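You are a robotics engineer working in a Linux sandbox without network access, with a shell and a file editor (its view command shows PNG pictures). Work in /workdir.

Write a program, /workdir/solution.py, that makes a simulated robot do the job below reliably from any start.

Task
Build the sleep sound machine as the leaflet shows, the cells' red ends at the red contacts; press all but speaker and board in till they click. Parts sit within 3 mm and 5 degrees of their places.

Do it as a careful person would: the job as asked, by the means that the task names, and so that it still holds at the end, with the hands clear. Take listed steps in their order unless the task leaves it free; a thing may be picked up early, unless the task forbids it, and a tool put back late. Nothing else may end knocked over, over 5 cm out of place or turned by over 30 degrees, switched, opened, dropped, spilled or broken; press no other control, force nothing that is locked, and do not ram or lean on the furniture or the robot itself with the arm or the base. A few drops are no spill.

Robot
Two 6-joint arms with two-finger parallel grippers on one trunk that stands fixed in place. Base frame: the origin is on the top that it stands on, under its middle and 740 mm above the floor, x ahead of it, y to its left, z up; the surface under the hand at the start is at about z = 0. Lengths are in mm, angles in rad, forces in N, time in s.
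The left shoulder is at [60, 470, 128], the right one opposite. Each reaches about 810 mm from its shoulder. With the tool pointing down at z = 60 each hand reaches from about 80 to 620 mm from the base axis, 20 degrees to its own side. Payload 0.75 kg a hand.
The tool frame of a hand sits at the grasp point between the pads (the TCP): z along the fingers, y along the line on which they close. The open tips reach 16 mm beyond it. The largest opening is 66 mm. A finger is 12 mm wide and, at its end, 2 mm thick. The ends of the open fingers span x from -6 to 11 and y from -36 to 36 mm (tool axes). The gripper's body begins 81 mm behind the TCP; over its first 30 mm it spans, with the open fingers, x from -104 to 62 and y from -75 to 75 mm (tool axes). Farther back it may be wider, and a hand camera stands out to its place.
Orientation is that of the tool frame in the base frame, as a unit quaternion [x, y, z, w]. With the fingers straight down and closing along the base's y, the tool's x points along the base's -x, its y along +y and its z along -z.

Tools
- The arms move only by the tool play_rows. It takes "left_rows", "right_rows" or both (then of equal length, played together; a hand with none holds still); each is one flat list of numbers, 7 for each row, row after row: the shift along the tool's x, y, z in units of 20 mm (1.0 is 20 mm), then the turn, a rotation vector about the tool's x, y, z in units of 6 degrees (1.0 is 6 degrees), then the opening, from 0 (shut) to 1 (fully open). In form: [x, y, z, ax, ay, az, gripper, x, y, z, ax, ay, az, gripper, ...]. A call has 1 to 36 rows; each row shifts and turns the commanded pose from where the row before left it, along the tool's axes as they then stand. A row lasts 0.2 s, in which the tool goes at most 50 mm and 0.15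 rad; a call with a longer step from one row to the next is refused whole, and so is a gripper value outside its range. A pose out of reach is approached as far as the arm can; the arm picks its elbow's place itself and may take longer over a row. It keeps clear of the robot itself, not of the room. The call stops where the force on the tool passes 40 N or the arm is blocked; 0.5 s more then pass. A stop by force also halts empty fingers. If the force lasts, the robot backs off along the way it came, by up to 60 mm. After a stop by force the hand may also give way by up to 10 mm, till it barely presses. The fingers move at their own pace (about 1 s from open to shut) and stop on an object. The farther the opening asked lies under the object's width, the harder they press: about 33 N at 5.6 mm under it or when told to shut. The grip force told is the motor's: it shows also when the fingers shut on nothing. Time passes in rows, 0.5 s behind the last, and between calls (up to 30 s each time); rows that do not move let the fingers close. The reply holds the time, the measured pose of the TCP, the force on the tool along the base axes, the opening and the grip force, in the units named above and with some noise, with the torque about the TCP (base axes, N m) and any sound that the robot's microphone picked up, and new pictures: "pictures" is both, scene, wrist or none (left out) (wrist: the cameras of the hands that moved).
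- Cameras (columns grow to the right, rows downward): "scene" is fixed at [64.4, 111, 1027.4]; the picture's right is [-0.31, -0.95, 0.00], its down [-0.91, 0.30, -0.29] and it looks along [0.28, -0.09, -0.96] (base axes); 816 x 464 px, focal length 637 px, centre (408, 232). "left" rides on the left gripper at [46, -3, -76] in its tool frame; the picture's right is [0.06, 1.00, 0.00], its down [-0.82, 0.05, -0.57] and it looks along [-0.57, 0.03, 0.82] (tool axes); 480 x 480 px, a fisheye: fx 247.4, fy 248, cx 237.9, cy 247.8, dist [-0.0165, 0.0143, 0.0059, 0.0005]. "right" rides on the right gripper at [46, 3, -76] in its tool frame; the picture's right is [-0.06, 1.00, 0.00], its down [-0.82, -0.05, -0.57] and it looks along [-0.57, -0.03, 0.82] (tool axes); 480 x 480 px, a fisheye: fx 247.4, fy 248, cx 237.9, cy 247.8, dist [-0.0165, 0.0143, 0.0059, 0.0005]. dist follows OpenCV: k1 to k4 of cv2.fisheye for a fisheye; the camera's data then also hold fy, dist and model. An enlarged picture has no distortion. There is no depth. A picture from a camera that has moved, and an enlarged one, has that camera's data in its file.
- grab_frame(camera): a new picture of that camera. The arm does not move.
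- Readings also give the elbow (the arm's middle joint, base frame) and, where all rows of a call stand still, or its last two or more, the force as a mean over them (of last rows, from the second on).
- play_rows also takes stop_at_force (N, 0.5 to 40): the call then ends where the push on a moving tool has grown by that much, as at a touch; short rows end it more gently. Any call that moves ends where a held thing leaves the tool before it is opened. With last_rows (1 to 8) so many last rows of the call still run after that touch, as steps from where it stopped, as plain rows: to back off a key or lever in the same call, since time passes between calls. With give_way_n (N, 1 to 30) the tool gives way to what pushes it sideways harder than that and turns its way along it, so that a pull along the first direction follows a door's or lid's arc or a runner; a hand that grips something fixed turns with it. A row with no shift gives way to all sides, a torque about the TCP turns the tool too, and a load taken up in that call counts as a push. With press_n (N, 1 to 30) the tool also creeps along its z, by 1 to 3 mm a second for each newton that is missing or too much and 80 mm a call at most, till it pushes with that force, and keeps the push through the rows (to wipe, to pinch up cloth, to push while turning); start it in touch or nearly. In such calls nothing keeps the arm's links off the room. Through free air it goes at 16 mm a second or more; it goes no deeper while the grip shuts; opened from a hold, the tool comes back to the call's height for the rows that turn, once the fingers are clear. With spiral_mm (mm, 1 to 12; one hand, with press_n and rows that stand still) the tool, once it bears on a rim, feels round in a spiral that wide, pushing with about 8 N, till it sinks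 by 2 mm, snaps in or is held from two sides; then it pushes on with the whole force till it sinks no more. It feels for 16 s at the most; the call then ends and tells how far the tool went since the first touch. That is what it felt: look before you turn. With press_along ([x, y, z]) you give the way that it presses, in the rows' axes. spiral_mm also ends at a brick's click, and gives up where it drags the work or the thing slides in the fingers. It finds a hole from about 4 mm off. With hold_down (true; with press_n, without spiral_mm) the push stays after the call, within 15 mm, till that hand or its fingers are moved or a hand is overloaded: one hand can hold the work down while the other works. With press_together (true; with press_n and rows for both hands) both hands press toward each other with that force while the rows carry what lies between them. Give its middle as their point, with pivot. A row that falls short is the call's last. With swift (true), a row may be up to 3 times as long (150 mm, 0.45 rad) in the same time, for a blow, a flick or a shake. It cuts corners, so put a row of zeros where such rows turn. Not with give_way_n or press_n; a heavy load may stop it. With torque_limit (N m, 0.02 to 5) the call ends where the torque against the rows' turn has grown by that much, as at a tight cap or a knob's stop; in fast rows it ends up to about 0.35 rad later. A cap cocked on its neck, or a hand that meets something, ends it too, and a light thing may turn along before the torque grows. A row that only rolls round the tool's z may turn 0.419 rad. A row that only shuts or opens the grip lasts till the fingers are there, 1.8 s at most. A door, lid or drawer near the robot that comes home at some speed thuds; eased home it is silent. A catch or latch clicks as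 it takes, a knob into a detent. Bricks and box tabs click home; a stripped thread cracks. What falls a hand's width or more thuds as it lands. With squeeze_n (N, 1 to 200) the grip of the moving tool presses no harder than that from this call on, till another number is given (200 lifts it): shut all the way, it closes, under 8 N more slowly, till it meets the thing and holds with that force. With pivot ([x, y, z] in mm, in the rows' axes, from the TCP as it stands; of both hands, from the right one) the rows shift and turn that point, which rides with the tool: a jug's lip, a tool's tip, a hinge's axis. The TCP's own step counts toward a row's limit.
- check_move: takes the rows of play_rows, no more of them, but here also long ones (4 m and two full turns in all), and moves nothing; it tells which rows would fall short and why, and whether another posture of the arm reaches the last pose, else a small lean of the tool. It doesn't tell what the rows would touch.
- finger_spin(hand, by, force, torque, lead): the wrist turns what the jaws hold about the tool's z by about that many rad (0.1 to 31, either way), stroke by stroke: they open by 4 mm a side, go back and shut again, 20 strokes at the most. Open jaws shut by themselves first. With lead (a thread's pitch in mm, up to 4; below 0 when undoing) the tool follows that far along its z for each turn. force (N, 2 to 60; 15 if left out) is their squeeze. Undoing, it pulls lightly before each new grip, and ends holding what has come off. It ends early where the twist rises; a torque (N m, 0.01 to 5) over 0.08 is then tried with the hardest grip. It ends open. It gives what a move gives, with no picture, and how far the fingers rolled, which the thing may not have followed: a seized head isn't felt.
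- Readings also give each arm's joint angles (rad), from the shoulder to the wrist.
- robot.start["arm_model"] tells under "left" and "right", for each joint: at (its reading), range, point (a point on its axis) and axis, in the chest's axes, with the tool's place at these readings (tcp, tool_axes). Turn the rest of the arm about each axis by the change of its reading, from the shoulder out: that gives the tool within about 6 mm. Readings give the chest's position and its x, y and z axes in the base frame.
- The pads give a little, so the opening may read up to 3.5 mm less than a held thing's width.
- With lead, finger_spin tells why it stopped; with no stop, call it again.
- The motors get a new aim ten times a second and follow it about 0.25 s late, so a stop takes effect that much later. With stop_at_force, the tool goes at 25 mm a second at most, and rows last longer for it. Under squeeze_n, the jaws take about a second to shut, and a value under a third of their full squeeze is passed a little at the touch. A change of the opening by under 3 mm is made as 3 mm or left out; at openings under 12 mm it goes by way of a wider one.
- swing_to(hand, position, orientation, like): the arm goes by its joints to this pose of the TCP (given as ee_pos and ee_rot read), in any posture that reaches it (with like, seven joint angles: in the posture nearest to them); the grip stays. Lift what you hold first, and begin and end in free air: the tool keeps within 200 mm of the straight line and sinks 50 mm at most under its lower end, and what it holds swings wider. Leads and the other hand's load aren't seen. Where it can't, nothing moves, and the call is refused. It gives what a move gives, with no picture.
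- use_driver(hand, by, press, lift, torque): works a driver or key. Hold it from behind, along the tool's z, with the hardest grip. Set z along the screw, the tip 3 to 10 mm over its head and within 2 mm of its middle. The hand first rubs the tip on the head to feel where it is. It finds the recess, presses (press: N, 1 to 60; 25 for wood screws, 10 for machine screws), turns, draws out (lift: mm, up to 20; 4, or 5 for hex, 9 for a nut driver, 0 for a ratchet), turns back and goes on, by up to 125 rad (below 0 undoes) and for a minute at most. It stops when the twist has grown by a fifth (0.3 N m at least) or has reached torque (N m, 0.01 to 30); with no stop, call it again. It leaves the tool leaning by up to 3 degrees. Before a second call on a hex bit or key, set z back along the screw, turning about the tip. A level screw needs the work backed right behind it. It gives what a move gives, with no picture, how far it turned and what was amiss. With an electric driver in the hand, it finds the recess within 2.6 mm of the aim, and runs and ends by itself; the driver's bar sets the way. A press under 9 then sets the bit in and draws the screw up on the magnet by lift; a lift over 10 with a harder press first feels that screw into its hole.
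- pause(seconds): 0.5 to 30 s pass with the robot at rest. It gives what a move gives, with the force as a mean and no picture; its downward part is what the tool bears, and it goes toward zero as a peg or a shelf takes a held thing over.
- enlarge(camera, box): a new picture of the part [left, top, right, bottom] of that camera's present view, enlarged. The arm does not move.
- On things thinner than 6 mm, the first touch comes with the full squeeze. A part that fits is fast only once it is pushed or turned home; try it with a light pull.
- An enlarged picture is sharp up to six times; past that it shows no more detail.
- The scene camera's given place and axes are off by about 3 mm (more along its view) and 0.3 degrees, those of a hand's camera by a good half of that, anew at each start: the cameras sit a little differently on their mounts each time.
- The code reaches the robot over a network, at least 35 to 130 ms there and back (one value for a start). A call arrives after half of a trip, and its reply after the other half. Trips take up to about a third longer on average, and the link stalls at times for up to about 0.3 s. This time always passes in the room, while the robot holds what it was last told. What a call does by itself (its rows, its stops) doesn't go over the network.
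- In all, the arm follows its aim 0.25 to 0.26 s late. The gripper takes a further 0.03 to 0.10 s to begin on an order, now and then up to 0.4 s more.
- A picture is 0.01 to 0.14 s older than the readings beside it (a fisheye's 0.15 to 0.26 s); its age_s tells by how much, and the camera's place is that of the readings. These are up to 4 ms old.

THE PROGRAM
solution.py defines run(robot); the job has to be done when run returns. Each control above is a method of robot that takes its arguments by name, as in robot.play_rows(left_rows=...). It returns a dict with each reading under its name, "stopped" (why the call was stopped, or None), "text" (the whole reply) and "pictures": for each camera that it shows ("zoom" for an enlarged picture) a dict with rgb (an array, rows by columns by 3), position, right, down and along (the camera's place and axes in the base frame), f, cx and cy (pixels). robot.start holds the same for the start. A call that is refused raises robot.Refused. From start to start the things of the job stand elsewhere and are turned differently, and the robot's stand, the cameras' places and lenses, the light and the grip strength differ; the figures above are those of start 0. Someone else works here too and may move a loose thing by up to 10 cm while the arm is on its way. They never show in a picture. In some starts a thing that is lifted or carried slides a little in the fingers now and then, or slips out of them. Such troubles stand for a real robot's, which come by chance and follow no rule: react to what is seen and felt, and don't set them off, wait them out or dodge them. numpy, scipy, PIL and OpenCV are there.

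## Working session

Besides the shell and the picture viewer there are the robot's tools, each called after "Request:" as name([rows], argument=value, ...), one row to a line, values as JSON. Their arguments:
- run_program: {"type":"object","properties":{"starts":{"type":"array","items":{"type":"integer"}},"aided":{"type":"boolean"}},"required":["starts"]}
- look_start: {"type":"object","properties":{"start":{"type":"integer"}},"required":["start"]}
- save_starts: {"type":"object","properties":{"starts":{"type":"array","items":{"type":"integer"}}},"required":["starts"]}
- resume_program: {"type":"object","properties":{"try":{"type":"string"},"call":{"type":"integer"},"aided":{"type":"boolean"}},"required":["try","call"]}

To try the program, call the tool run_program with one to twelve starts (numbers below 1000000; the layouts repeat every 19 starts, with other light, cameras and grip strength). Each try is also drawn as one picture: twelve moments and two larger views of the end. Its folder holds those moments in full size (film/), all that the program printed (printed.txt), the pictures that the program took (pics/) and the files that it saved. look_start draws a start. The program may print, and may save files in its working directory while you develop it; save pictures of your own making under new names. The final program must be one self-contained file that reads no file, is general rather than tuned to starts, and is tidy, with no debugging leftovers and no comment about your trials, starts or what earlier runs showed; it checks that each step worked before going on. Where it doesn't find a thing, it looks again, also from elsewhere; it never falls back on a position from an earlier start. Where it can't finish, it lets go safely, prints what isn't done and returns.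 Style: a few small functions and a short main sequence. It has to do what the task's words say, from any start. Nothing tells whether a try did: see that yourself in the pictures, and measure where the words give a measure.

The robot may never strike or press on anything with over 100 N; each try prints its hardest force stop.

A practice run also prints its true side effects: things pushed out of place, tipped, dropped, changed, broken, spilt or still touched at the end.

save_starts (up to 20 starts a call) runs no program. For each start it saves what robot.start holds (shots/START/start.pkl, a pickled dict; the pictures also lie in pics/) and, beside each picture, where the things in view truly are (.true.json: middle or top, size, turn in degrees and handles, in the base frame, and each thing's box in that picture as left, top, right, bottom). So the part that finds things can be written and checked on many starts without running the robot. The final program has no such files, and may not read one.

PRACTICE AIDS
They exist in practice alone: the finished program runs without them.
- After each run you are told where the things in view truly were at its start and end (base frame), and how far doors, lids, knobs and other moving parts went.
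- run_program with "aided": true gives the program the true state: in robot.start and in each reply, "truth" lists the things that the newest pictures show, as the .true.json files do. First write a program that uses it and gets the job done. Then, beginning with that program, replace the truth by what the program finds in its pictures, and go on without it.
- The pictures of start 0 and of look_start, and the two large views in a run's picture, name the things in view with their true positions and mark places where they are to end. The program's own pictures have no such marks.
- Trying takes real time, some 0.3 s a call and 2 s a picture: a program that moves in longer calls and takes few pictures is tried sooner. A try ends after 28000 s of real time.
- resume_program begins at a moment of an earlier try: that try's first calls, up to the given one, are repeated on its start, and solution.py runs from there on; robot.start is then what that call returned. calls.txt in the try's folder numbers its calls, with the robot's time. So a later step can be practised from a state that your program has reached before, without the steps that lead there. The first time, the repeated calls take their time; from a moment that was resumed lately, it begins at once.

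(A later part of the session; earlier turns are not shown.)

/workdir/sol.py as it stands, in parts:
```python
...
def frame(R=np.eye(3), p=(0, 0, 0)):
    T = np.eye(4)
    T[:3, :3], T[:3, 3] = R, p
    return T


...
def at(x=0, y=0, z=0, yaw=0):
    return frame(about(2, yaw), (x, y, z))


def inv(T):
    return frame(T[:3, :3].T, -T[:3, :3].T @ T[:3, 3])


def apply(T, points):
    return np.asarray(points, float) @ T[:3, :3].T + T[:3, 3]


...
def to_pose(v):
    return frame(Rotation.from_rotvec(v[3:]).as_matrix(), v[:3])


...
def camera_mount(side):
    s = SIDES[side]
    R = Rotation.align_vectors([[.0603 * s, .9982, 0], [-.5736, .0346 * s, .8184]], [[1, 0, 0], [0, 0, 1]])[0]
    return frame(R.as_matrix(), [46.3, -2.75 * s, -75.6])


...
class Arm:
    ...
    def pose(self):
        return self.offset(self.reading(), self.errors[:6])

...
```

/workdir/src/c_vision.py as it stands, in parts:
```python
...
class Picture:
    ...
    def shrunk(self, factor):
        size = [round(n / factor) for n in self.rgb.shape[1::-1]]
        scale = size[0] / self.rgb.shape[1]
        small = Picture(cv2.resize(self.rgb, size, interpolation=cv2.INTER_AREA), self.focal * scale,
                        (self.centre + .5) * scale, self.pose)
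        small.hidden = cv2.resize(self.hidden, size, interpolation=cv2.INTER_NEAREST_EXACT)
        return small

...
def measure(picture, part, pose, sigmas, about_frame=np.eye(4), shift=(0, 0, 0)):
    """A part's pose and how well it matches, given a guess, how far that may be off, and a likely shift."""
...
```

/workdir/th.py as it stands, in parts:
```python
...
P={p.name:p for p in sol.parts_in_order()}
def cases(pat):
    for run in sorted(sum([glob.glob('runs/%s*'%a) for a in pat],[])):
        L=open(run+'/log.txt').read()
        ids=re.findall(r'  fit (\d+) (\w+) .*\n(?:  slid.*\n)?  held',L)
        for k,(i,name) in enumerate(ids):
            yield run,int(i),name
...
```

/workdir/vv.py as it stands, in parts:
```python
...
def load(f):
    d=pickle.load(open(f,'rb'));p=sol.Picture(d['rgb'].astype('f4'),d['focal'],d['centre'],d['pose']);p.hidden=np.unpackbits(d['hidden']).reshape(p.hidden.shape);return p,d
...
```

```bash
cd /workdir; cat src/e_job.py; cat mk.py devrun.py ed.py
```

```text
# ---------------------------------------------------------------- finding the chassis and the parts

MIDDLE = [(295, 25), (295, 160), (295, -110), (400, 25), (200, 25)]
STATIONS = {'left': [(290, 270), (410, 330), (170, 300), (300, 120), (320, 440), (430, 150)],
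            'right': [(290, -230), (130, -290), (410, -290), (300, -80), (300, -400), (-20, -260), (170, -150)]}
CALIBRATION_VIEWS = [(210, 60, 0, 15), (180, 130, -20, 10), (170, 70, 20, 35), (160, 0, -25, 10),
                     (170, -70, -10, 40), (160, -130, 15, 0), (150, -20, 20, 10), (160, 110, 10, -10)]
LIKELY_ERRORS = np.array([1e-5, .005, .005, .05, .05, .07, 1.5, 1.5, 3, .003, .003, .003])


def on_table(point):
    return point[0] < 480 and np.hypot(*point[:2]) > 100


def beside_machine(arm, point):
    return on_table(point) and clearance(CHASSIS[:1], apply(inv(arm.chassis), [[*point[:2], 0]])).min() > 3


def search_machine(arm, parts, tilt=0):
    """Looks for the chassis where it was last seen, then all over the middle of the table."""
    for place in ([] if arm.chassis is None else [arm.chassis[:2, 3]]) + MIDDLE:
        for pose in locate(arm.look_around(place), arm.grey, machine(parts), place, 150, on_table, tilt):
            arm.chassis = levelled(pose)
            return
    raise Trouble('the chassis is not to be seen')


def explain_views(arm, views):
    """Sets the errors and the chassis' place that explain the views best. Tells whether they do so well."""
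    floor = np.diag(np.square([.2, .2, .2, .002, .002, .001]))
    weights = [np.linalg.inv(np.linalg.cholesky(4 * np.linalg.inv(precision + 1e-3 * np.eye(6)) + floor))
               for *_, precision in views]

    def misfits(x):
        each = [weight @ to_vector(inv(at(*x[12:14], yaw=x[14])) @ arm.camera(reading, x) @ inv(picture.pose) @ pose)
                for (reading, picture, pose, _), weight in zip(views, weights)]
        return np.concatenate(each + [x[:12] / LIKELY_ERRORS])

    best = least_squares(misfits, np.r_[arm.errors, arm.chassis[:2, 3], yaw_of(arm.chassis)],
                         x_scale=np.r_[LIKELY_ERRORS, 1, 1, .01], loss='soft_l1')
    arm.errors, arm.chassis = best.x[:12], at(*best.x[12:14], yaw=best.x[14])
    note('cal', best.x, np.sqrt((best.fun.reshape(-1, 6) ** 2).mean(1)))  # dev
    return (best.fun.reshape(-1, 6) ** 2).mean(1).max() < 10


def view_from_all_sides(arm, chassis):
    """Takes views of the bare chassis, and learns the arm's errors a little better from each."""
    views = []
    for view in CALIBRATION_VIEWS:
        arm.travel(viewpoint(arm.side, arm.chassis[:3, 3] + [0, 0, 12], *view), 90)
        picture = arm.look_at(chassis, arm.chassis, 25 if len(views) < 2 else 10)
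        found = locate(picture, None, chassis, arm.chassis[:2, 3], 30, tilt=.06) if len(views) < 3 else []
        pose, match, precision = max((fit(picture, CHASSIS, pose, spread([1.5, 1.5, 2, .02, .02, .01]))
                                      for pose in found + [arm.chassis]), key=lambda result: result[1])
        if match > .5:
            views.append((arm.reading(), picture, pose, precision))
            if not explain_views(arm, views):
                return []
    return views


def calibrate(arm, parts):
    """Learns the errors of an arm's joint readings and camera mount, and the table's colour."""
    for _ in range(4):
        arm.errors = np.zeros(12)
        search_machine(arm, parts, tilt=.07)
        views = []
        for reading, picture, _, _ in view_from_all_sides(arm, machine(parts)):
            picture.pose = arm.camera(reading, arm.errors)
            pose, match, precision = fit(picture, CHASSIS, arm.chassis, spread([1, 1, 1, .01, .01, .01]))
            views += [(reading, picture, pose, precision)] if match > .5 else []
            note('fit', picture, 'cal', CHASSIS, arm.chassis, pose, match)  # dev
        if len(views) >= 7 and explain_views(arm, views):
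            arm.grey = np.median([chroma_around(picture, machine(parts), pose) for _, picture, pose, _ in views], 0)
            return
    raise Trouble(f'the views of the {arm.side} camera do not agree')


def survey(arm, parts, place):
    """Notes the parts that lie around a place."""
    picture = arm.look_around(place)
    for part in {p.name: p for p in parts if p.side == arm.side and not p.placed}.values():
        for pose in locate(picture, arm.grey, part, place, 150, lambda point: beside_machine(arm, point)):
            arm.loose = [seen for seen in arm.loose if apart(seen[1], pose) > 12] + [(part, pose)]
    note('survey', place, arm.loose)  # dev


def find(arm, part, parts):
    """Where such a part has been seen. If nowhere, it looks at the places that are left to search."""
    while not any(kind.name == part.name for kind, _ in arm.loose):
        if not arm.to_search:
            raise Trouble(f'no {part.name} is to be seen')
        survey(arm, parts, arm.to_search.pop(0))
    _, pose = arm.loose.pop([kind.name for kind, _ in arm.loose].index(part.name))
    arm.to_search.insert(0, pose[:2, 3])
    return pose


# ---------------------------------------------------------------- picking

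SLACK = 11


@dataclass
class Hold:
    part: Part
    pads: np.ndarray           # the point between the pads that touches the part, in the tool frame
    in_hand: np.ndarray        # the part's pose in the tool frame
    width: float
    origin: np.ndarray = None  # the part's pose where it is taken up
    seat: np.ndarray = None    # and on the chassis, turned as suits the arm
    strain: float = 0          # how awkward the arm is at the seat


def ways_to_hold(part):
    """Yields each grip, with the hand upright or leaning, and how much that counts against it."""
    for pitch in (0, -8, 8, -16, 16, -24, 24, -32, 32):
        for point, depth, closing, width in part.grips:
            pads = at(3.3, 0, TIP - depth + 5 * abs(np.sin(pitch * DEG)))
            for roll in (0, -8, 8) if part.shape is CELL else (0,):
                for flip in (0, 180) if part.period else (0,):
                    R = about(2, (closing + flip) * DEG) @ about(1, np.pi + pitch * DEG) @ about(0, roll * DEG)
                    yield .35 * abs(pitch) + .6 * abs(roll), Hold(part, pads, pads @ inv(frame(R, point)), width)


def best_turn(side, hold, pose, rise, obstacles):
    """The least awkward of the poses that look the same, and how awkward it is."""
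    def cost(turned):
        T, opening = turned @ inv(hold.in_hand), min(hold.width + SLACK, OPEN)
        return (awkwardness(side, T, opening, obstacles) + awkwardness(side, at(z=rise) @ T, opening)
                + .01 * abs(joints(side, T)[5]))

    turns = [pose @ at(yaw=angle * DEG) for angle in range(0, 360, hold.part.period or 15)]
    return min(((cost(turned), turned) for turned in turns), key=lambda choice: choice[0])


def plan_hold(arm, part, pose, parts, chassis):
    """The grip that best suits both the place where the part lies and its seat."""
    loose = [(p.shape, T @ p.axes) for p, T in arm.loose if apart(T, pose) < 160]
    built, best = [(machine(parts).shape, chassis)], (np.inf, None)
    for cost, hold in ways_to_hold(part):
        if cost < best[0]:
            to_take, hold.origin = best_turn(arm.side, hold, pose, 30, loose)
            hold.strain, seat = best_turn(arm.side, hold, chassis @ part.seat, part.hover + 25, built)
            hold.seat = inv(chassis) @ seat
            best = min(best, (cost + to_take + hold.strain, hold), key=lambda choice: choice[0])
    note('plan', part.name, best[0], best[1])  # dev
    return best[1]


def approach(arm, part, parts):
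    """Brings the hand over such a part, makes sure that it is still there, and gives the grip for it."""
    for _ in range(8):
        pose = find(arm, part, parts)
        hold, arm.opening = plan_hold(arm, part, pose, parts, arm.chassis), OPEN
        if not beside_machine(arm, pose[:3, 3]):
            return hold
        arm.travel(within_reach(arm.side, hold.origin @ inv(hold.in_hand) @ at(z=-75)))
        found = locate(arm.look_at(part, pose, 30), arm.grey, part, pose[:2, 3], 25, leeway=.2)
        if found:
            return plan_hold(arm, part, min(found, key=lambda T: apart(T, pose)), parts, arm.chassis)
    raise Trouble(f'no {part.name} is where it seemed to be')


def check_grip(arm, hold):
    if not -4 < arm.width() - hold.width < 1.5:
        raise Trouble(f'the fingers are {arm.width()} mm apart on the {hold.part.name}')


def grasp(arm, hold):
    """Measures a part from close above and closes the fingers on it."""
    part, tool = hold.part, inv(hold.in_hand)
    arm.opening = min(hold.width + SLACK, OPEN)
    hover = 8 + apply(part.axes, corners(part.shape))[:, 2].max() - apply(tool, [0, 0, TIP])[2]
    arm.travel(hold.origin @ at(z=hover + 14) @ tool, 85)
    sigmas = [1, 1, .2 + 12 * part.tilt, part.tilt / 3, part.tilt / 3, .03 if part.period else 1e-3]
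    pose, match = measure(arm.look_at(part, hold.origin, 6), part, hold.origin, sigmas)
    if match < .16:
        raise Trouble(f'the {part.name} is no longer under the hand')
    arm.settle(pose @ at(z=hover) @ tool, pose[:3, 2], (.8, .5))
    arm.descend(pose @ at(z=hover) @ tool, pose[:3, 2], hover)
    note('grasp', arm.pose()[:3, 3] - (pose @ tool)[:3, 3])  # dev
    centred = hold.in_hand[1, 3]
    hold.origin, hold.in_hand = pose, inv(arm.pose()) @ pose
    hold.in_hand[1, 3] = centred
    arm.set_opening(0)
    note('width', arm.width())  # dev
    check_grip(arm, hold)
    arm.hold = hold


def measure_in_hand(arm, sigmas=(.7, .3, .5, .008, .015, .01)):
    """Measures how the part sits in the fingers, also if it has slid far. Tells how far it has moved."""
    hold, tool = arm.hold, arm.pose()
    check_grip(arm, hold)
    before, pads = tool @ hold.in_hand, inv(hold.in_hand) @ hold.pads
    picture = arm.look_at(hold.part, before, 8)
    slid, _ = measure(picture, hold.part, before, [3, .3, 4, .01, .1, .02], pads)
    (pose, match), (other, other_match) = [measure(picture, hold.part, T, sigmas, pads) for T in (before, slid)]
    note('slid', match, other_match, to_vector(inv(pads) @ inv(before) @ other @ pads))  # dev
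    if other_match > 1.1 * match + .03:
        pose, match = other, other_match
    note('held', to_vector(inv(pads) @ inv(before) @ pose @ pads), match)  # dev
    hold.in_hand = inv(tool) @ pose


def lift(arm):
    arm.move(arm.hold.origin @ at(z=40) @ inv(arm.hold.in_hand), 5)
    measure_in_hand(arm, [1, .5, .6, .008, .01, .02])


def release(arm):
    arm.set_opening(arm.width() + SLACK)
    arm.hold = None
    arm.move(at(z=48) @ arm.pose(), 4)


def set_down(arm, pose):
    """Lowers what the hand holds toward this pose, till it bears on something."""
    T = pose @ inv(arm.hold.in_hand)
    arm.travel(at(z=40) @ T, 115 if apart(arm.aim(), T) > 20 else 0)
    for height in range(30, -10, -4):
        arm.move(at(z=height) @ T, 2)
        if arm.height_over(T) > height + 5:
            break
    arm.bear(T, 2)


def let_go(arm):
    """Puts back what the hand still holds, or notes where it was lost, and rises."""
    with suppress(Trouble):
        if arm.hold and arm.width() > 3:
            set_down(arm, arm.hold.origin)
        elif arm.hold:
            arm.to_search.insert(0, arm.pose()[:2, 3])
    with suppress(Trouble):
        release(arm)


# ---------------------------------------------------------------- fitting

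NUDGES = [(0, 0), (0, 0), (1.2, 0), (-1.2, 0), (0, 1.2), (0, -1.2), (1.5, 1.5), (-1.5, -1.5), (1.5, -1.5), (-1.5, 1.5)]


def view_past_load(arm, T, shape):
    """A tool pose near T from which much of the machine shows beside the part in the hand."""
    hold, points, choices = arm.hold, apply(arm.chassis, corners(shape)), []
    picture = arm.cover_hand(Picture(np.zeros((200, 200, 3)), 85, (100, 100), camera_mount(arm.side)), np.eye(4))
    picture.hide(hold.part.shape, hold.in_hand @ hold.part.axes)
    for x in (0, -35, -70):
        for y in (0, -40, 40, -80, 80):
            view = within_reach(arm.side, at(*T[:2, :3] @ [x, y, 0]) @ T)
            shown = picture.shows(picture.pixels(inv(view), points)).mean()
            choices.append((.3 * np.hypot(x, y) + awkwardness(arm.side, view, OPEN) - 100 * min(shown, .7), x, y, view))
    return min(choices)[3]


def measure_machine(arm, parts):
    """Measures where the chassis now stands. Gives the picture, or None if it is not about where it was."""
    whole = machine(parts)
    picture = arm.look_at(whole, arm.chassis, 10)
    if arm.hold:
        picture.hide(arm.hold.part.shape, arm.pose() @ arm.hold.in_hand @ arm.hold.part.axes)
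    pose = arm.chassis
    for doubt in (5, 5, .7):
        pose, match = measure(picture, whole, levelled(pose), [doubt, doubt, .4, .003, .003, .012 * doubt])
    if match > .45:
        arm.chassis = pose
        return picture


def line_up(arm, parts):
    """Measures machine and part anew and hovers over the seat. Gives the tool's pose with the part home."""
    hold = arm.hold
    for _ in range(3):
        above = at(z=hold.part.hover + 32) @ arm.chassis @ hold.seat @ inv(hold.in_hand)
        arm.travel(view_past_load(arm, above, machine(parts).shape))
        measure_in_hand(arm)
        if measure_machine(arm, parts):
            arm.settle(at(z=hold.part.hover) @ arm.chassis @ hold.seat @ inv(hold.in_hand), UP)
            measure_in_hand(arm, [.3, .2, .3, .004, .006, .005])
            return arm.chassis @ hold.seat @ inv(hold.in_hand)
        search_machine(arm, parts)
    raise Trouble('the chassis does not show clearly')


def press(arm, T, least):
    """Pushes down at T ever harder: with `least` newtons, and on till the part has clicked."""
    for force in range(8, 49, 4):
        if not arm.bear(T, force) or (force >= least and arm.clicked):
            break
    arm.bear(T, 1)


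def insert(arm, parts):
    """Lowers the held part into its seat and presses it in. If it stands on a rim, it tries again a little aside."""
    part = arm.hold.part
    for nudge in NUDGES:
        T = at(*nudge) @ line_up(arm, parts)
        arm.descend(at(z=part.hover) @ T, UP, part.hover - part.catch + 1.5)
        note('push', 0, arm, T)  # dev
        arm.bear(T, 4)
        if arm.height_over(T) < part.proud:
            if part.catch:
                press(arm, T, 12)
            if not part.catch or arm.clicked or arm.height_over(T) < part.catch + 1:
                return
        arm.move(at(z=part.hover + 15) @ T)
    raise Trouble(f'the {part.name} does not go into its seat')


def press_with_fingertips(arm, part, point, parts):
    spot, built = apply(arm.chassis @ part.seat, point), [(machine(parts).shape, at(z=-4) @ arm.chassis)]
    choices = []
    for pitch in (0, -8, 8, -16, 16, -24, 24):
        for yaw in range(0, 360, 15):
            T = frame(about(2, yaw * DEG) @ about(1, np.pi + pitch * DEG), spot) @ at(5 * np.sign(pitch) - 3.3, 0, -TIP)
            choices.append((abs(pitch) + awkwardness(arm.side, T, 0, built) + abs(joints(arm.side, T)[5]), T))
    T, arm.opening = min(choices, key=lambda choice: choice[0])[1], 0
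    arm.travel(at(z=45) @ T, 100)
    arm.settle(at(z=12) @ T, UP, (.7,))
    arm.descend(at(z=12) @ T, UP, 12)
    press(arm, T, 20)
    arm.move(at(z=35) @ T)


def inspect(arm, part, parts):
    """Looks at a part that has been let go in its seat. Gives its pose, or None if it does not show there."""
    for _ in range(3):
        arm.travel(viewpoint(arm.side, arm.chassis[:3, 3] + [0, 0, 25], 160, 60, 0, 15), 100)
        arm.set_opening(OPEN)
        picture = measure_machine(arm, parts)
        if picture:
            seat = arm.chassis @ part.seat
            pose, match = measure(picture, part, seat, [1.5, 1.5, 2, .03, .03, .03 if part.period else 1e-3])
            note('seated', part.name, to_vector(inv(seat) @ pose), match)  # dev
            return pose if match > .45 else None
        search_machine(arm, parts)
    raise Trouble('the chassis does not show clearly')


def finish(arm, part, parts):
    """Presses a placed part home with the fingertips where that is needed, and checks it."""
    pose = inspect(arm, part, parts)
    if part.shape is CELL or (part.catch and not arm.clicked and pose is not None):
        for point in part.presses:
            press_with_fingertips(arm, part, point, parts)
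        pose = inspect(arm, part, parts)
    off = np.full(6, np.inf) if pose is None else to_vector(inv(arm.chassis @ part.seat) @ pose)
    in_place = np.linalg.norm(off[:3]) < 2.5 and np.linalg.norm(off[3:]) < 4 * DEG
    part.placed = part.home = arm.clicked if part.catch else in_place
    if not part.home:
        arm.loose += [] if pose is None else [(part, pose)]
        raise Trouble('it is not home')


def bring_closer(arms, hold, parts):
    """The other hand slides the machine toward the one that cannot reach a seat."""
    arm, (helper,) = arms[hold.part.side], [a for a in arms.values() if a.side != hold.part.side]
    way = (shoulder(arm.side) - arm.chassis[:3, 3])[:2]
    for distance in range(10, 160, 10):
        shift = at(*way * distance / np.linalg.norm(way))
        if plan_hold(arm, hold.part, hold.origin, parts, shift @ arm.chassis).strain < 25:
            break
    arm.park()
    search_machine(helper, parts)
    grasp(helper, plan_hold(helper, machine(parts), helper.chassis, parts, helper.chassis))
    T = shift @ helper.aim()
    helper.move(T, 2)
    helper.bear(T, 3)
    release(helper)
    helper.park()
    search_machine(arm, parts)


def mount(arms, part, parts):
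    """Fits one part. Whatever goes wrong, it lets go, looks again and goes on from what it sees."""
    arm = arms[part.side]
    arm.clicked, arm.to_search = False, []
    for _ in range(6):
        arm.to_search += STATIONS[arm.side] * (not arm.to_search)
        try:
            if not part.placed:
                hold = approach(arm, part, parts)
                if hold.strain > 60:
                    bring_closer(arms, hold, parts)
                    continue
                grasp(arm, hold)
                lift(arm)
                insert(arm, parts)
                part.placed = True
                release(arm)
            return finish(arm, part, parts)
        except Trouble as why:
            print(f'{part.name}: {why}')
            let_go(arm)
    raise Trouble(f'the {part.name} could not be fitted')


def take_over(arms, side, parts):
    """One arm makes room, and the other one finds the machine."""
    for arm in arms.values():
        if arm.side != side:
            arm.park()
    (calibrate if arms[side].grey is None else search_machine)(arms[side], parts)


def build(arms, parts):
    if arms['left'].grey is None:  # dev
        take_over(arms, 'right', parts)  # dev
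        take_over(arms, 'left', parts)  # dev
    take_over(arms, 'right', parts)  # final
    take_over(arms, 'left', parts)  # final
    for part in parts:
        if part.placed:  # dev
            continue  # dev
        note('state', arms, parts)  # dev
        if part.shape is COVER:
            take_over(arms, 'right', parts)
        mount(arms, part, parts)


def run(robot):
    parts, arms = parts_in_order(), {side: Arm(robot, side) for side in SIDES}  # final
    parts, arms = note('resume') or (parts_in_order(), {side: Arm(robot, side) for side in SIDES})  # dev
    try:
        build(arms, parts)
        print('The sleep sound machine is built.')
    except (Trouble, robot.Refused) as why:
        print(f'Stopped: {why}. Not fitted:', ', '.join(part.name for part in parts if not part.home))
    for arm in arms.values():
        with suppress(Trouble, robot.Refused):
            if arm.hold:
                let_go(arm)
            arm.park()
"""python3 mk.py dev [resume.pkl] [patchfile] | final"""
import sys,glob
lines=''.join(open(f).read() for f in sorted(glob.glob('/workdir/src/*.py'))).splitlines(True)
src=''.join(l for l in lines if not l.rstrip().endswith('# final'));open('/workdir/sol.py','w').write(src);compile(src,'sol.py','exec')
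if sys.argv[1]=='final':
    out=''.join(l.replace('  # final','') for l in lines if not l.rstrip().endswith('# dev'));compile(out,'solution.py','exec');open('/workdir/solution.py','w').write(out)
elif sys.argv[1]=='dev':
    res=sys.argv[2] if len(sys.argv)>2 and sys.argv[2]!='-' else None;patch=open(sys.argv[3]).read() if len(sys.argv)>3 else 'patch=None'
    open('/workdir/solution.py','w').write("import sys;sys.path.insert(0,'/workdir')\nimport devrun\n%s\nSRC=%r\ndef run(robot): devrun.main(robot,SRC,%r,patch)\n"%(patch,src,res and '/workdir/'+res))
"""dev wrapper: logs, pickles state"""
import sys,pickle,os,time,traceback,numpy as np,cv2,importlib
sys.path.insert(0,'/workdir')
np.set_printoptions(suppress=True,precision=2,linewidth=220)
K=np.array([1,1,1,57.3,57.3,57.3])
class Proxy:
    def __init__(s,robot): s._r=robot;s.start=robot.start;s.Refused=robot.Refused;s.n=0;s.resumed=None;s.truth=robot.start.get('truth');s.last=robot.start
    def __getattr__(s,k):
        f=getattr(s._r,k)
        def g(**a):
            r=f(**a);s.n+=1;s.last=r if 'time' in r else s.last
            if r.get('pictures'): s.truth=r.get('truth')
            x=[l for l in r['text'].split('\n') if not l.startswith(('left_','right_','chest','time','stops so far','left joints','right joints','head pan')) and k!='enlarge']
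            if x: print('   [%d]'%s.n,' | '.join(x)[:400])
            return r
        return g
def setup(sol,robot):
    sys.stdout=open('log.txt','w',buffering=1);P=Proxy(robot);pics=[];os.makedirs('dev',exist_ok=True)
    def note(kind,*a):
        if kind=='resume': return P.resumed
        if kind=='slid':
            if a[1]>1.05*a[0]: print('  slid %.2f %.2f'%a[:2],a[2]*K)
        elif kind=='look':
            arm,pic=a;pic.id=P.n;pic.meta=dict(side=arm.side,truth=P.truth,reading=arm.reading(),errors=arm.errors,width=arm.width(),grey=arm.grey,fits=[],chassis=arm.chassis)
        elif kind=='fit':
            pic,name,S,T0,T,m=a
            if not hasattr(pic,'meta'): return
            pic.meta['fits'].append((name,S,T0,T,m,pic.pose))
            pickle.dump(dict(pic.meta,rgb=np.clip(pic.rgb+.5,0,255).astype('uint8'),focal=pic.focal,centre=pic.centre+.5,pose=pic.pose,hidden=np.packbits(pic.hidden>0)),open('dev/%04d.pkl'%pic.id,'wb'))
            if sys._getframe(2).f_code.co_name!='locate': print('  fit %d %s %.2f'%(pic.id,name,m),sol.to_vector(sol.inv(T0)@T)*K)
        elif kind=='match': print('  match %d %s %.2f+%.2f'%(P.n,*a[:3]),a[3][:3,3].round(1),'%.0f'%(sol.yaw_of(a[3])*57.3))
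        elif kind=='cal':
            x,r=a
            if sys._getframe(2).f_code.co_name=='calibrate': print('cal',x[1:6]*57.3,x[6:9],x[9:12]*57.3,x[12:14],'%.1f'%(x[14]*57.3),'rms',r)
        elif kind=='survey': print('  survey',a[0],[(p.name,*T[:2,3].round().astype(int).tolist()) for p,T in a[1]])
        elif kind=='plan': print('  plan %s %.1f'%a[:2],'axis',a[2].in_hand[2,:3],'w',a[2].width)
        elif kind=='push':
            F,arm,T=a;h=arm.hold
            if h and h.seat is None: h=None
            d=sol.to_vector(sol.inv(arm.chassis@h.part.seat)@arm.pose()@h.in_hand@sol.inv(h.seat)@h.part.seat)*K if h else (arm.pose()-T)[:3,3]
            print('  push',F,d,'F',np.array(arm.reply[arm.side+'_ft_force']),arm.width())
        elif kind in('held',): print('  held',a[0]*K,'%.2f'%a[1])
        elif kind=='seated': print('SEATED',a[0],a[1]*K,'%.2f'%a[2]);print('TRUTH',[(t['name'][-7:],t['centre'],t['yaw'],t['tilt'],t['foot_top_z']) for t in P.truth or [] if 'chassis' in t['name'] or a[0] in t['name'].split()[-1]])
        elif kind=='state':
            arms,parts=a;i=sum(p.placed for p in parts);print('=====',i,'call',P.n,'t %.0f'%P.last.get('time',0))
            pickle.dump(({h:{k:(v if k!='loose' else [(parts.index(p),T) for p,T in v]) for k,v in arm.__dict__.items() if k not in('robot','reply','hold')} for h,arm in arms.items()},[p.placed for p in parts],P.n),open('state%d.pkl'%i,'wb'))
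        else: print('  ',kind,*a)
    sol.note=note;return P
def restore(sol,P,file):
    A,done,P.n=pickle.load(open(file,'rb'));parts=sol.parts_in_order();arms={}
    for p,d in zip(parts,done): p.placed=p.home=d
    for h,d in A.items():
        a=arms[h]=sol.Arm.__new__(sol.Arm);a.lag=np.zeros(6);a.clicked=False;a.__dict__.update(d,robot=P,reply=P.start,hold=None,loose=[(parts[i],T) for i,T in d['loose']])
    return arms,parts
def main(robot,source,resume=None,patch=None):
    import types
    sol=types.ModuleType('sol');sys.modules['sol']=sol;exec(compile(source,'sol.py','exec'),sol.__dict__);P=setup(sol,robot)
    if patch: patch(sol)
    try:
        if resume: P.resumed=restore(sol,P,resume)[::-1]
        sol.run(P)
    except Exception: traceback.print_exc(file=sys.stdout)
    print('END t %.0f calls %d'%(P.last.get('time',0),P.n))
def sub(f,a,b):
    f='/workdir/src/'+{x[0]:x for x in __import__('os').listdir('/workdir/src')}[f]
    s=open(f).read();assert s.count(a)==1,(f,a,s.count(a));open(f,'w').write(s.replace(a,b))
def cut(f,a,b,new):
    f='/workdir/src/'+{x[0]:x for x in __import__('os').listdir('/workdir/src')}[f]
    s=open(f).read();i=s.index(a);j=s.index(b,i) if b else len(s);open(f,'w').write(s[:i]+new+s[j:])
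```

```bash
cd /workdir; python3 mk.py final; wc solution.py; cat s2.py; cat th2.py | head -60; cat exp5.py
```

```text
 1103  7178 53693 solution.py
"""only the unusual events of runs"""
import sys,glob,re
for d in sorted(sum([glob.glob('/workdir/runs/%s*'%a) for a in sys.argv[1:]],[])):
    L=open(d+'/log.txt').read();print('##',d.split('/')[-1],L.strip().split('\n')[-1],'BUILT' if 'is built' in L else 'FAILED')
    for sec in ('c call 0\n'+L).split('===== '):
        ls=sec.split('\n');head=ls[0].split();o=[];tries=[];F=0
        for i,l in enumerate(ls):
            m=re.match(r'  push (\d+) \[(.*?)\] F \[(.*?)\]',l)
            if m:
                v=[float(x) for x in m[2].split()];snap='snap' in ls[i-1] or 'click' in ls[i-1]
                if m[1]=='0': tries.append('(%.1f,%.1f|%.1f)'%tuple(v[:3]))
                if snap and (len(v)!=6 or int(m[1])>32): o.append('SNAP%s@%s'%('h' if len(v)==6 else 'f',m[1]))
            elif l.startswith('SEATED'):
                v=[float(x) for x in re.search(r'\[(.*?)\]',l)[1].split()];t=(v[3]**2+v[4]**2)**.5
                if head[0] not in '016' and (max(map(abs,v[:3]))>1.6 or t>2.5) or float(l.split()[-1])<.4: o.append('S[%.1f %.1f %.1f t%.0f m%s]'%(*v[:3],t,l.split()[-1]))
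            elif l.startswith('  held'):
                v=[float(x) for x in re.search(r'\[(.*?)\]',l)[1].split()]
                if max(map(abs,v[:3]))>2.5 or max(map(abs,v[3:]))>6 or float(l.split()[-1])<.25: o.append('held[%.1f %.1f %.1f %.0f %.0f %.0f]'%tuple(v)+l.split()[-1])
            elif re.match(r'   \[\d+\]',l) and not l.endswith(('heard: snap','heard: click')): o.append(l.strip().replace('stopped in ','').split('; the comm')[0][:95])
            elif re.match(r'[a-zA-Z]',l) and not l.startswith(('TRUTH','END','cal ','The sleep')) and i:
                x='!!'+l[:48]
                if not o or o[-1]!=x: o.append(x)
        if len(tries)>1: o=tries+o
        if o: print(' ',head[0],'c'+head[2],*o)
from th import *
rng=np.random.default_rng(0);R=collections.defaultdict(list);N=[.5,.3,.4,.008,.015,.01]
for n,(run,i,name) in enumerate(cases(['030','033'])):
    if n%3!=int(sys.argv[1]) or (run[-2:]=='11' and i>340) or name in('cover',): continue
    p,d=load(run+'/dev/%04d.pkl'%i);part=P[name];T=max(d['fits'][-2:],key=lambda f:f[4])[3]@inv(part.axes)
    tool=p.pose@inv(sol.camera_mount(d['side'])@to_pose(d['errors'][6:12]));g=sol.apply(T,part.grips[0][0]);pads=inv(T)@sol.frame(tool[:3,:3],g)
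    ppm=p.focal/np.linalg.norm(g-p.pose[:3,3]);pw,pf=[p.shrunk(max(1,ppm/x)) for x in (3,6)];H=np.cross(tool[:3,1],sol.UP)
    T,m0=sol.measure(pf,part,T,N,pads);turn=lambda a:T@pads@to_pose([0,0,0,0,a,0])@inv(pads)
    for key,(start,way,pitch) in dict(down=(at(z=rng.uniform(2,7))@turn(rng.normal()*.02),sol.UP,.08),pitch=(turn(rng.uniform(-.17,.17)),sol.UP,.08),side=(at(*H*rng.uniform(-6,6))@T,H,.02),none=(T,sol.UP,.08)).items():
        X,_=sol.measure(pw,part,start,[.5,.3,.4,.01,pitch,.02],pads,4*way)
        X,m=sol.measure(pf,part,X,N,pads);Y,mb=sol.measure(pf,part,start,N,pads)
        if m<1.1*mb+.03: X,m=Y,mb
        R[name,key].append((np.linalg.norm((X-T)[:2,3]),abs((X-T)[2,3]),m/m0,m))
for k in sorted(R):
    v=np.array(R[k]);print(k,len(v),'ok1 %.2f ok2 %.2f z90 %.1f'%((v[:,0]<1).mean(),(v[:,0]<2).mean(),np.percentile(v[:,1],90)),'bad:',v[v[:,0]>1.5][:3].round(1).tolist())
def patch(sol):
    import numpy as np,pickle
    def build(arms,parts):
        arm=arms['left'];arm.command=arm.reading();arm.set_opening(66);p=np.array([206,239,20.])
        for view in [(130,0,0,0),(130,0,0,50),(130,90,45,10),(130,-90,-45,10),(130,180,0,-20),(130,90,0,45)]:
            arm.travel(sol.viewpoint('left',p,*view),100);pic=arm.look([p+[x,y,z] for x in(-30,30) for y in(-30,30) for z in(-20,20)])
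            sol.note('fit',pic,'x',sol.SPEAKER,np.eye(4),np.eye(4),0)
    sol.build=build
```

Request:
run_program(starts=[38,39])

```text
start 38: the program ran to its end; ended at 960 s after 376 calls; force stops 0; side effects: none; picture: runs/034_start38/film.png
truly, at the start (base frame, mm): sound machine chassis middle [357.0, 25.0, 17.0], turned 17.0 degrees; small speaker middle [273.0, 222.0, 19.0], turned -89.0 degrees; circuit board middle [371.0, 354.0, 25.0], turned 169.0 degrees; lithium cell middle [248.0, 327.0, 11.0], turned -89.0 degrees; lithium cell middle [293.0, 328.0, 11.0], turned 91.0 degrees; sound machine cover middle [389.0, -260.0, 25.0], turned -96.0 degrees; speaker grille middle [292.0, -195.0, 12.0], turned -96.0 degrees; sound cartridge middle [318.0, -313.0, 23.0], turned -96.0 degrees; power button middle [316.0, -258.0, 11.0], turned -96.0 degrees; control knob middle [267.0, -248.0, 12.0], turned -96.0 degrees; control knob middle [166.0, -340.0, 8.0], turned -150.0 degrees; cell tray middle [319.0, 276.0, 7.0], turned -89.0 degrees; leaflet middle [584.0, 38.0, 133.0], turned -95.0 degrees; cover tray middle [332.0, -254.0, 6.0], turned -96.0 degrees
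truly, at the end (base frame, mm): sound machine chassis middle [356.0, 24.0, 17.0], turned 17.0 degrees; small speaker middle [308.0, 10.0, 25.0], turned -104.0 degrees; circuit board middle [382.0, 33.0, 41.0], turned 17.0 degrees; lithium cell middle [386.0, 20.0, 17.0], turned 17.0 degrees; lithium cell middle [379.0, 45.0, 17.0], turned 16.0 degrees; sound machine cover middle [356.0, 24.0, 27.0], turned 17.0 degrees; speaker grille middle [308.0, 10.0, 49.0], turned 131.0 degrees; sound cartridge middle [387.0, 50.0, 48.0], turned 17.0 degrees; power button middle [349.0, 22.0, 51.0], turned 71.0 degrees; control knob middle [378.0, 21.0, 52.0], turned 70.0 degrees; control knob middle [412.0, 31.0, 52.0], turned 18.0 degrees; cell tray middle [319.0, 276.0, 7.0], turned -89.0 degrees; cover tray middle [329.0, -257.0, 6.0], turned -96.0 degrees
The sleep sound machine is built.

start 39: the program ran to its end; ended at 919 s after 390 calls; force stops 0; side effects: none; picture: runs/034_start39/film.png
truly, at the start (base frame, mm): sound machine chassis middle [230.0, 22.0, 17.0], turned 168.0 degrees; small speaker middle [222.0, 233.0, 19.0], turned -90.0 degrees; circuit board middle [350.0, 190.0, 25.0], turned 140.0 degrees; lithium cell middle [200.0, 338.0, 11.0], turned -90.0 degrees; lithium cell middle [245.0, 338.0, 11.0], turned 90.0 degrees; sound machine cover middle [334.0, -208.0, 25.0], turned -86.0 degrees; speaker grille middle [228.0, -160.0, 12.0], turned -86.0 degrees; sound cartridge middle [272.0, -272.0, 23.0], turned -86.0 degrees; power button middle [262.0, -218.0, 11.0], turned -86.0 degrees; control knob middle [212.0, -216.0, 12.0], turned -86.0 degrees; leaflet middle [526.0, 63.0, 133.0], turned -92.0 degrees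; cell tray middle [270.0, 285.0, 7.0], turned -90.0 degrees; cover tray middle [276.0, -212.0, 6.0], turned -86.0 degrees
truly, at the end (base frame, mm): sound machine chassis middle [229.0, 24.0, 17.0], turned 168.0 degrees; small speaker middle [277.0, 13.0, 25.0], turned -89.0 degrees; circuit board middle [202.0, 29.0, 41.0], turned 168.0 degrees; lithium cell middle [199.0, 17.0, 17.0], turned 167.0 degrees; lithium cell middle [204.0, 43.0, 17.0], turned 168.0 degrees; sound machine cover middle [229.0, 24.0, 27.0], turned 167.0 degrees; speaker grille middle [278.0, 13.0, 49.0], turned -25.0 degrees; sound cartridge middle [189.0, 17.0, 48.0], turned -12.0 degrees; power button middle [236.0, 22.0, 51.0], turned -58.0 degrees; control knob middle [212.0, 37.0, 52.0], turned -129.0 degrees; control knob middle [176.0, 45.0, 52.0], turned 171.0 degrees; cell tray middle [270.0, 285.0, 7.0], turned -90.0 degrees; cover tray middle [274.0, -214.0, 6.0], turned -87.0 degrees; leaflet middle [526.0, 63.0, 133.0], turned -92.0 degrees
The sleep sound machine is built.
```

```bash
cd /workdir; cp solution.py banked_v1.py; cat th.py | head -30; cat vv.py
```

```text
import glob,pickle,re,sys,numpy as np,cv2,sol,time,collections
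from sol import inv,at,to_pose,to_vector
from vv import load
np.set_printoptions(suppress=True,precision=2,linewidth=200)
P={p.name:p for p in sol.parts_in_order()}
def cases(pat):
    for run in sorted(sum([glob.glob('runs/%s*'%a) for a in pat],[])):
        L=open(run+'/log.txt').read()
        ids=re.findall(r'  fit (\d+) (\w+) .*\n(?:  slid.*\n)?  held',L)
        for k,(i,name) in enumerate(ids):
            yield run,int(i),name
if __name__=='__main__':
    rng=np.random.default_rng(0);R=collections.defaultdict(list)
    for n,(run,i,name) in enumerate(cases(['030','033'])):
        if n%3!=int(sys.argv[1]) or (run[-2:]=='11' and i>340): continue
        p,d=load(run+'/dev/%04d.pkl'%i);part=P[name];T=max(d['fits'][-2:],key=lambda f:f[4])[3]@inv(part.axes)
        tool=p.pose@inv(sol.camera_mount(d['side'])@to_pose(d['errors'][6:12]));g=sol.apply(T,part.grips[0][0]);pads=inv(T)@sol.frame(tool[:3,:3],g)
        ppm=p.focal/np.linalg.norm(g-p.pose[:3,3])
        a=rng.uniform(0,6.3);start=T@pads@to_pose([6*np.cos(a),0,6*np.sin(a),0,rng.uniform(-.2,.2),0])@inv(pads)
        for key,(wide,fine) in dict(old=(99,99),a=(3,99),b=(3,6),c=(2,5),d=(3,4)).items():
            pw,pf=[p.shrunk(max(1,ppm/x)) for x in (wide,fine)]
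            X0,m0=sol.measure(pf,part,T,[.7,.3,.5,.008,.015,.01],pads)
            X,_=sol.measure(pw,part,start,[4,.3,4,.01,.12,.02],pads)
            X,m=sol.measure(pf,part,X,[.7,.3,.7,.008,.03,.01],pads)
            _,mb=sol.measure(pf,part,start,[.7,.3,.5,.008,.015,.01],pads)
            R[name,key].append((np.linalg.norm((X-T)[:2,3]),abs((X-T)[2,3]),m0,m/m0,mb,np.linalg.norm((X0-T)[:3,3])))
    for k in sorted(R):
        v=np.array(R[k]);print(k,len(v),'ok1 %.2f ok2 %.2f z90 %.1f'%((v[:,0]<1).mean(),(v[:,0]<2).mean(),np.percentile(v[:,1],90)),'m0 min %.2f med %.2f'%(v[:,2].min(),np.median(v[:,2])),'ratio min %.2f'%v[:,3].min(),'bad max %.2f med %.2f'%(v[:,4].max(),np.median(v[:,4])),'d %.2f'%np.median(v[:,5]))
"""python3 vv.py run ids... : overlay sheet -> /workdir/pics/v.png"""
import sys,pickle,glob,numpy as np,cv2,sol
from show import bright,sheet
def load(f):
    d=pickle.load(open(f,'rb'));p=sol.Picture(d['rgb'].astype('f4'),d['focal'],d['centre'],d['pose']);p.hidden=np.unpackbits(d['hidden']).reshape(p.hidden.shape);return p,d
def draw(p,fits,title=''):
    im=np.ascontiguousarray(bright(p.rgb))
    cv2.drawContours(im,cv2.findContours(p.hidden.copy(),cv2.RETR_LIST,cv2.CHAIN_APPROX_SIMPLE)[0],-1,(0,90,255),1)
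    for name,S,T0,T,m,pose in fits:
        p.pose=pose
        for u in sol.visible_edges(p,S,T,max(.8,np.ptp(sol.corners(S),axis=0).max()/70))[1]: cv2.circle(im,tuple((u*16).astype(int).tolist()),12,(255,255,0),-1,cv2.LINE_AA,4)
        title+=' %s %.2f'%(name[:5],m)
    cv2.putText(im,title,(4,14),0,.45,(255,0,255),1);return im
if __name__=='__main__':
    run=glob.glob('/workdir/runs/%s*'%sys.argv[1])[0];ims=[]
    for i in sys.argv[2:]:
        p,d=load(run+'/dev/%04d.pkl'%int(i));last={}
        for f in d['fits']: last[f[0],tuple((f[3][:2,3]/25).round())]=f
        ims.append(draw(p,last.values(),i))
    sheet(ims,min(3,len(ims)),'/workdir/pics/v.png')
```

View /workdir/runs/034_start39/film.png

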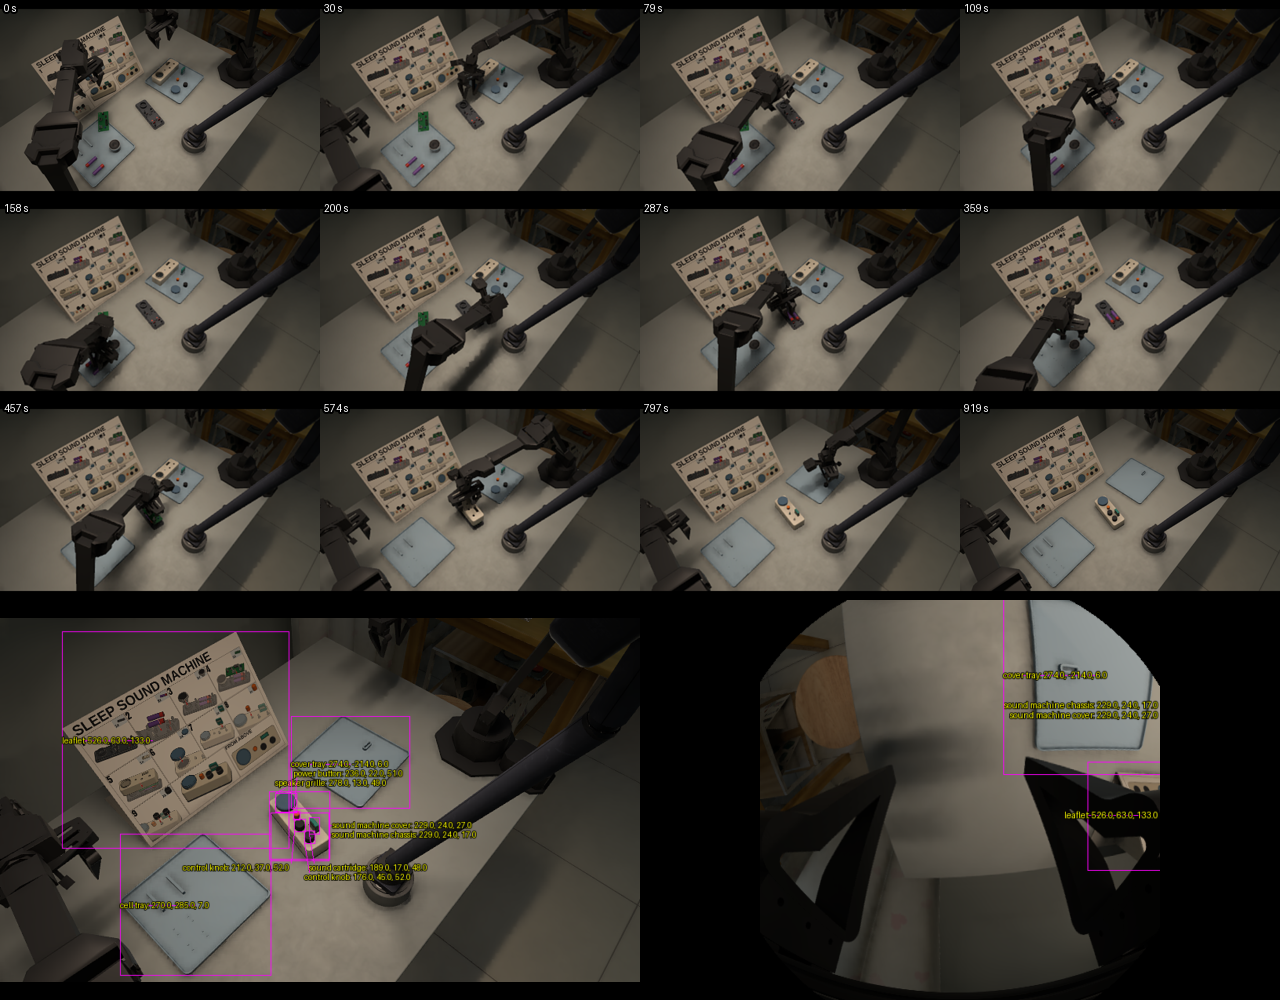

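```bash
cd /workdir; cat > t8.py <<'E'
from th import *
R=collections.defaultdict(list);N=[.5,.3,.4,.008,.015,.01];S=collections.Counter()
for n,(run,i,name) in enumerate(cases(['030','033'])):
    if (run[-2:]=='11' and i>340): continue
    p,d=load(run+'/dev/%04d.pkl'%i);part=P[name];T=max(d['fits'][-2:],key=lambda f:f[4])[3]@inv(part.axes);S[p.rgb.shape]+=1
    tool=p.pose@inv(sol.camera_mount(d['side'])@to_pose(d['errors'][6:12]));g=sol.apply(T,part.grips[0][0]);pads=inv(T)@sol.frame(tool[:3,:3],g)
    ppm=p.focal/np.linalg.norm(g-p.pose[:3,3]);pf=p.shrunk(max(1,ppm/6))
    T,m0=sol.measure(pf,part,T,N,pads);H=np.cross(tool[:3,1],sol.UP)
    _,mb=sol.measure(pf,part,at(*H*5*(-1)**n)@T,N,pads)
    R[name].append((m0,mb))
print(S.most_common(6))
for k,v in R.items():
    v=np.array(v);print(k,len(v),'good',np.percentile(v[:,0],[0,5,50]),'bad',np.percentile(v[:,1],[50,90,100]))
E
time python3 t8.py; grep -h "fit .* chassis" runs/030*/log.txt runs/033*/log.txt | awk '{if($2!=p&&p)print m; p=$2; m=$4}' | sort -n | awk '{a[NR]=$1}END{for(i=1;i<=25;i++)printf a[i]" "; print NR}'
```

```text
[((480, 480, 3), 386)]
cell 84 good [0.42 0.49 0.7 ] bad [0.35 0.53 0.73]
speaker 39 good [0.93 0.99 1.11] bad [0.22 0.33 0.38]
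board 39 good [0.43 0.49 0.67] bad [0.26 0.38 0.44]
cover 47 good [0.63 0.69 0.77] bad [0.55 0.61 0.65]
grille 36 good [0.55 0.56 0.68] bad [0.15 0.27 0.31]
cartridge 36 good [0.46 0.54 0.92] bad [0.19 0.4  0.62]
button 36 good [0.83 0.84 1.09] bad [0.18 0.3  0.31]
knob 69 good [0.44 0.47 0.75] bad [0.09 0.15 0.23]
0.02 0.03 0.04 0.05 0.05 0.08 0.08 0.12 0.19 0.51 0.52 0.54 0.56 0.59 0.59 0.59 0.60 0.60 0.60 0.60 0.60 0.61 0.61 0.61 0.62 290
real	1m5.622s
user	2m5.178s
sys	0m2.490s
```

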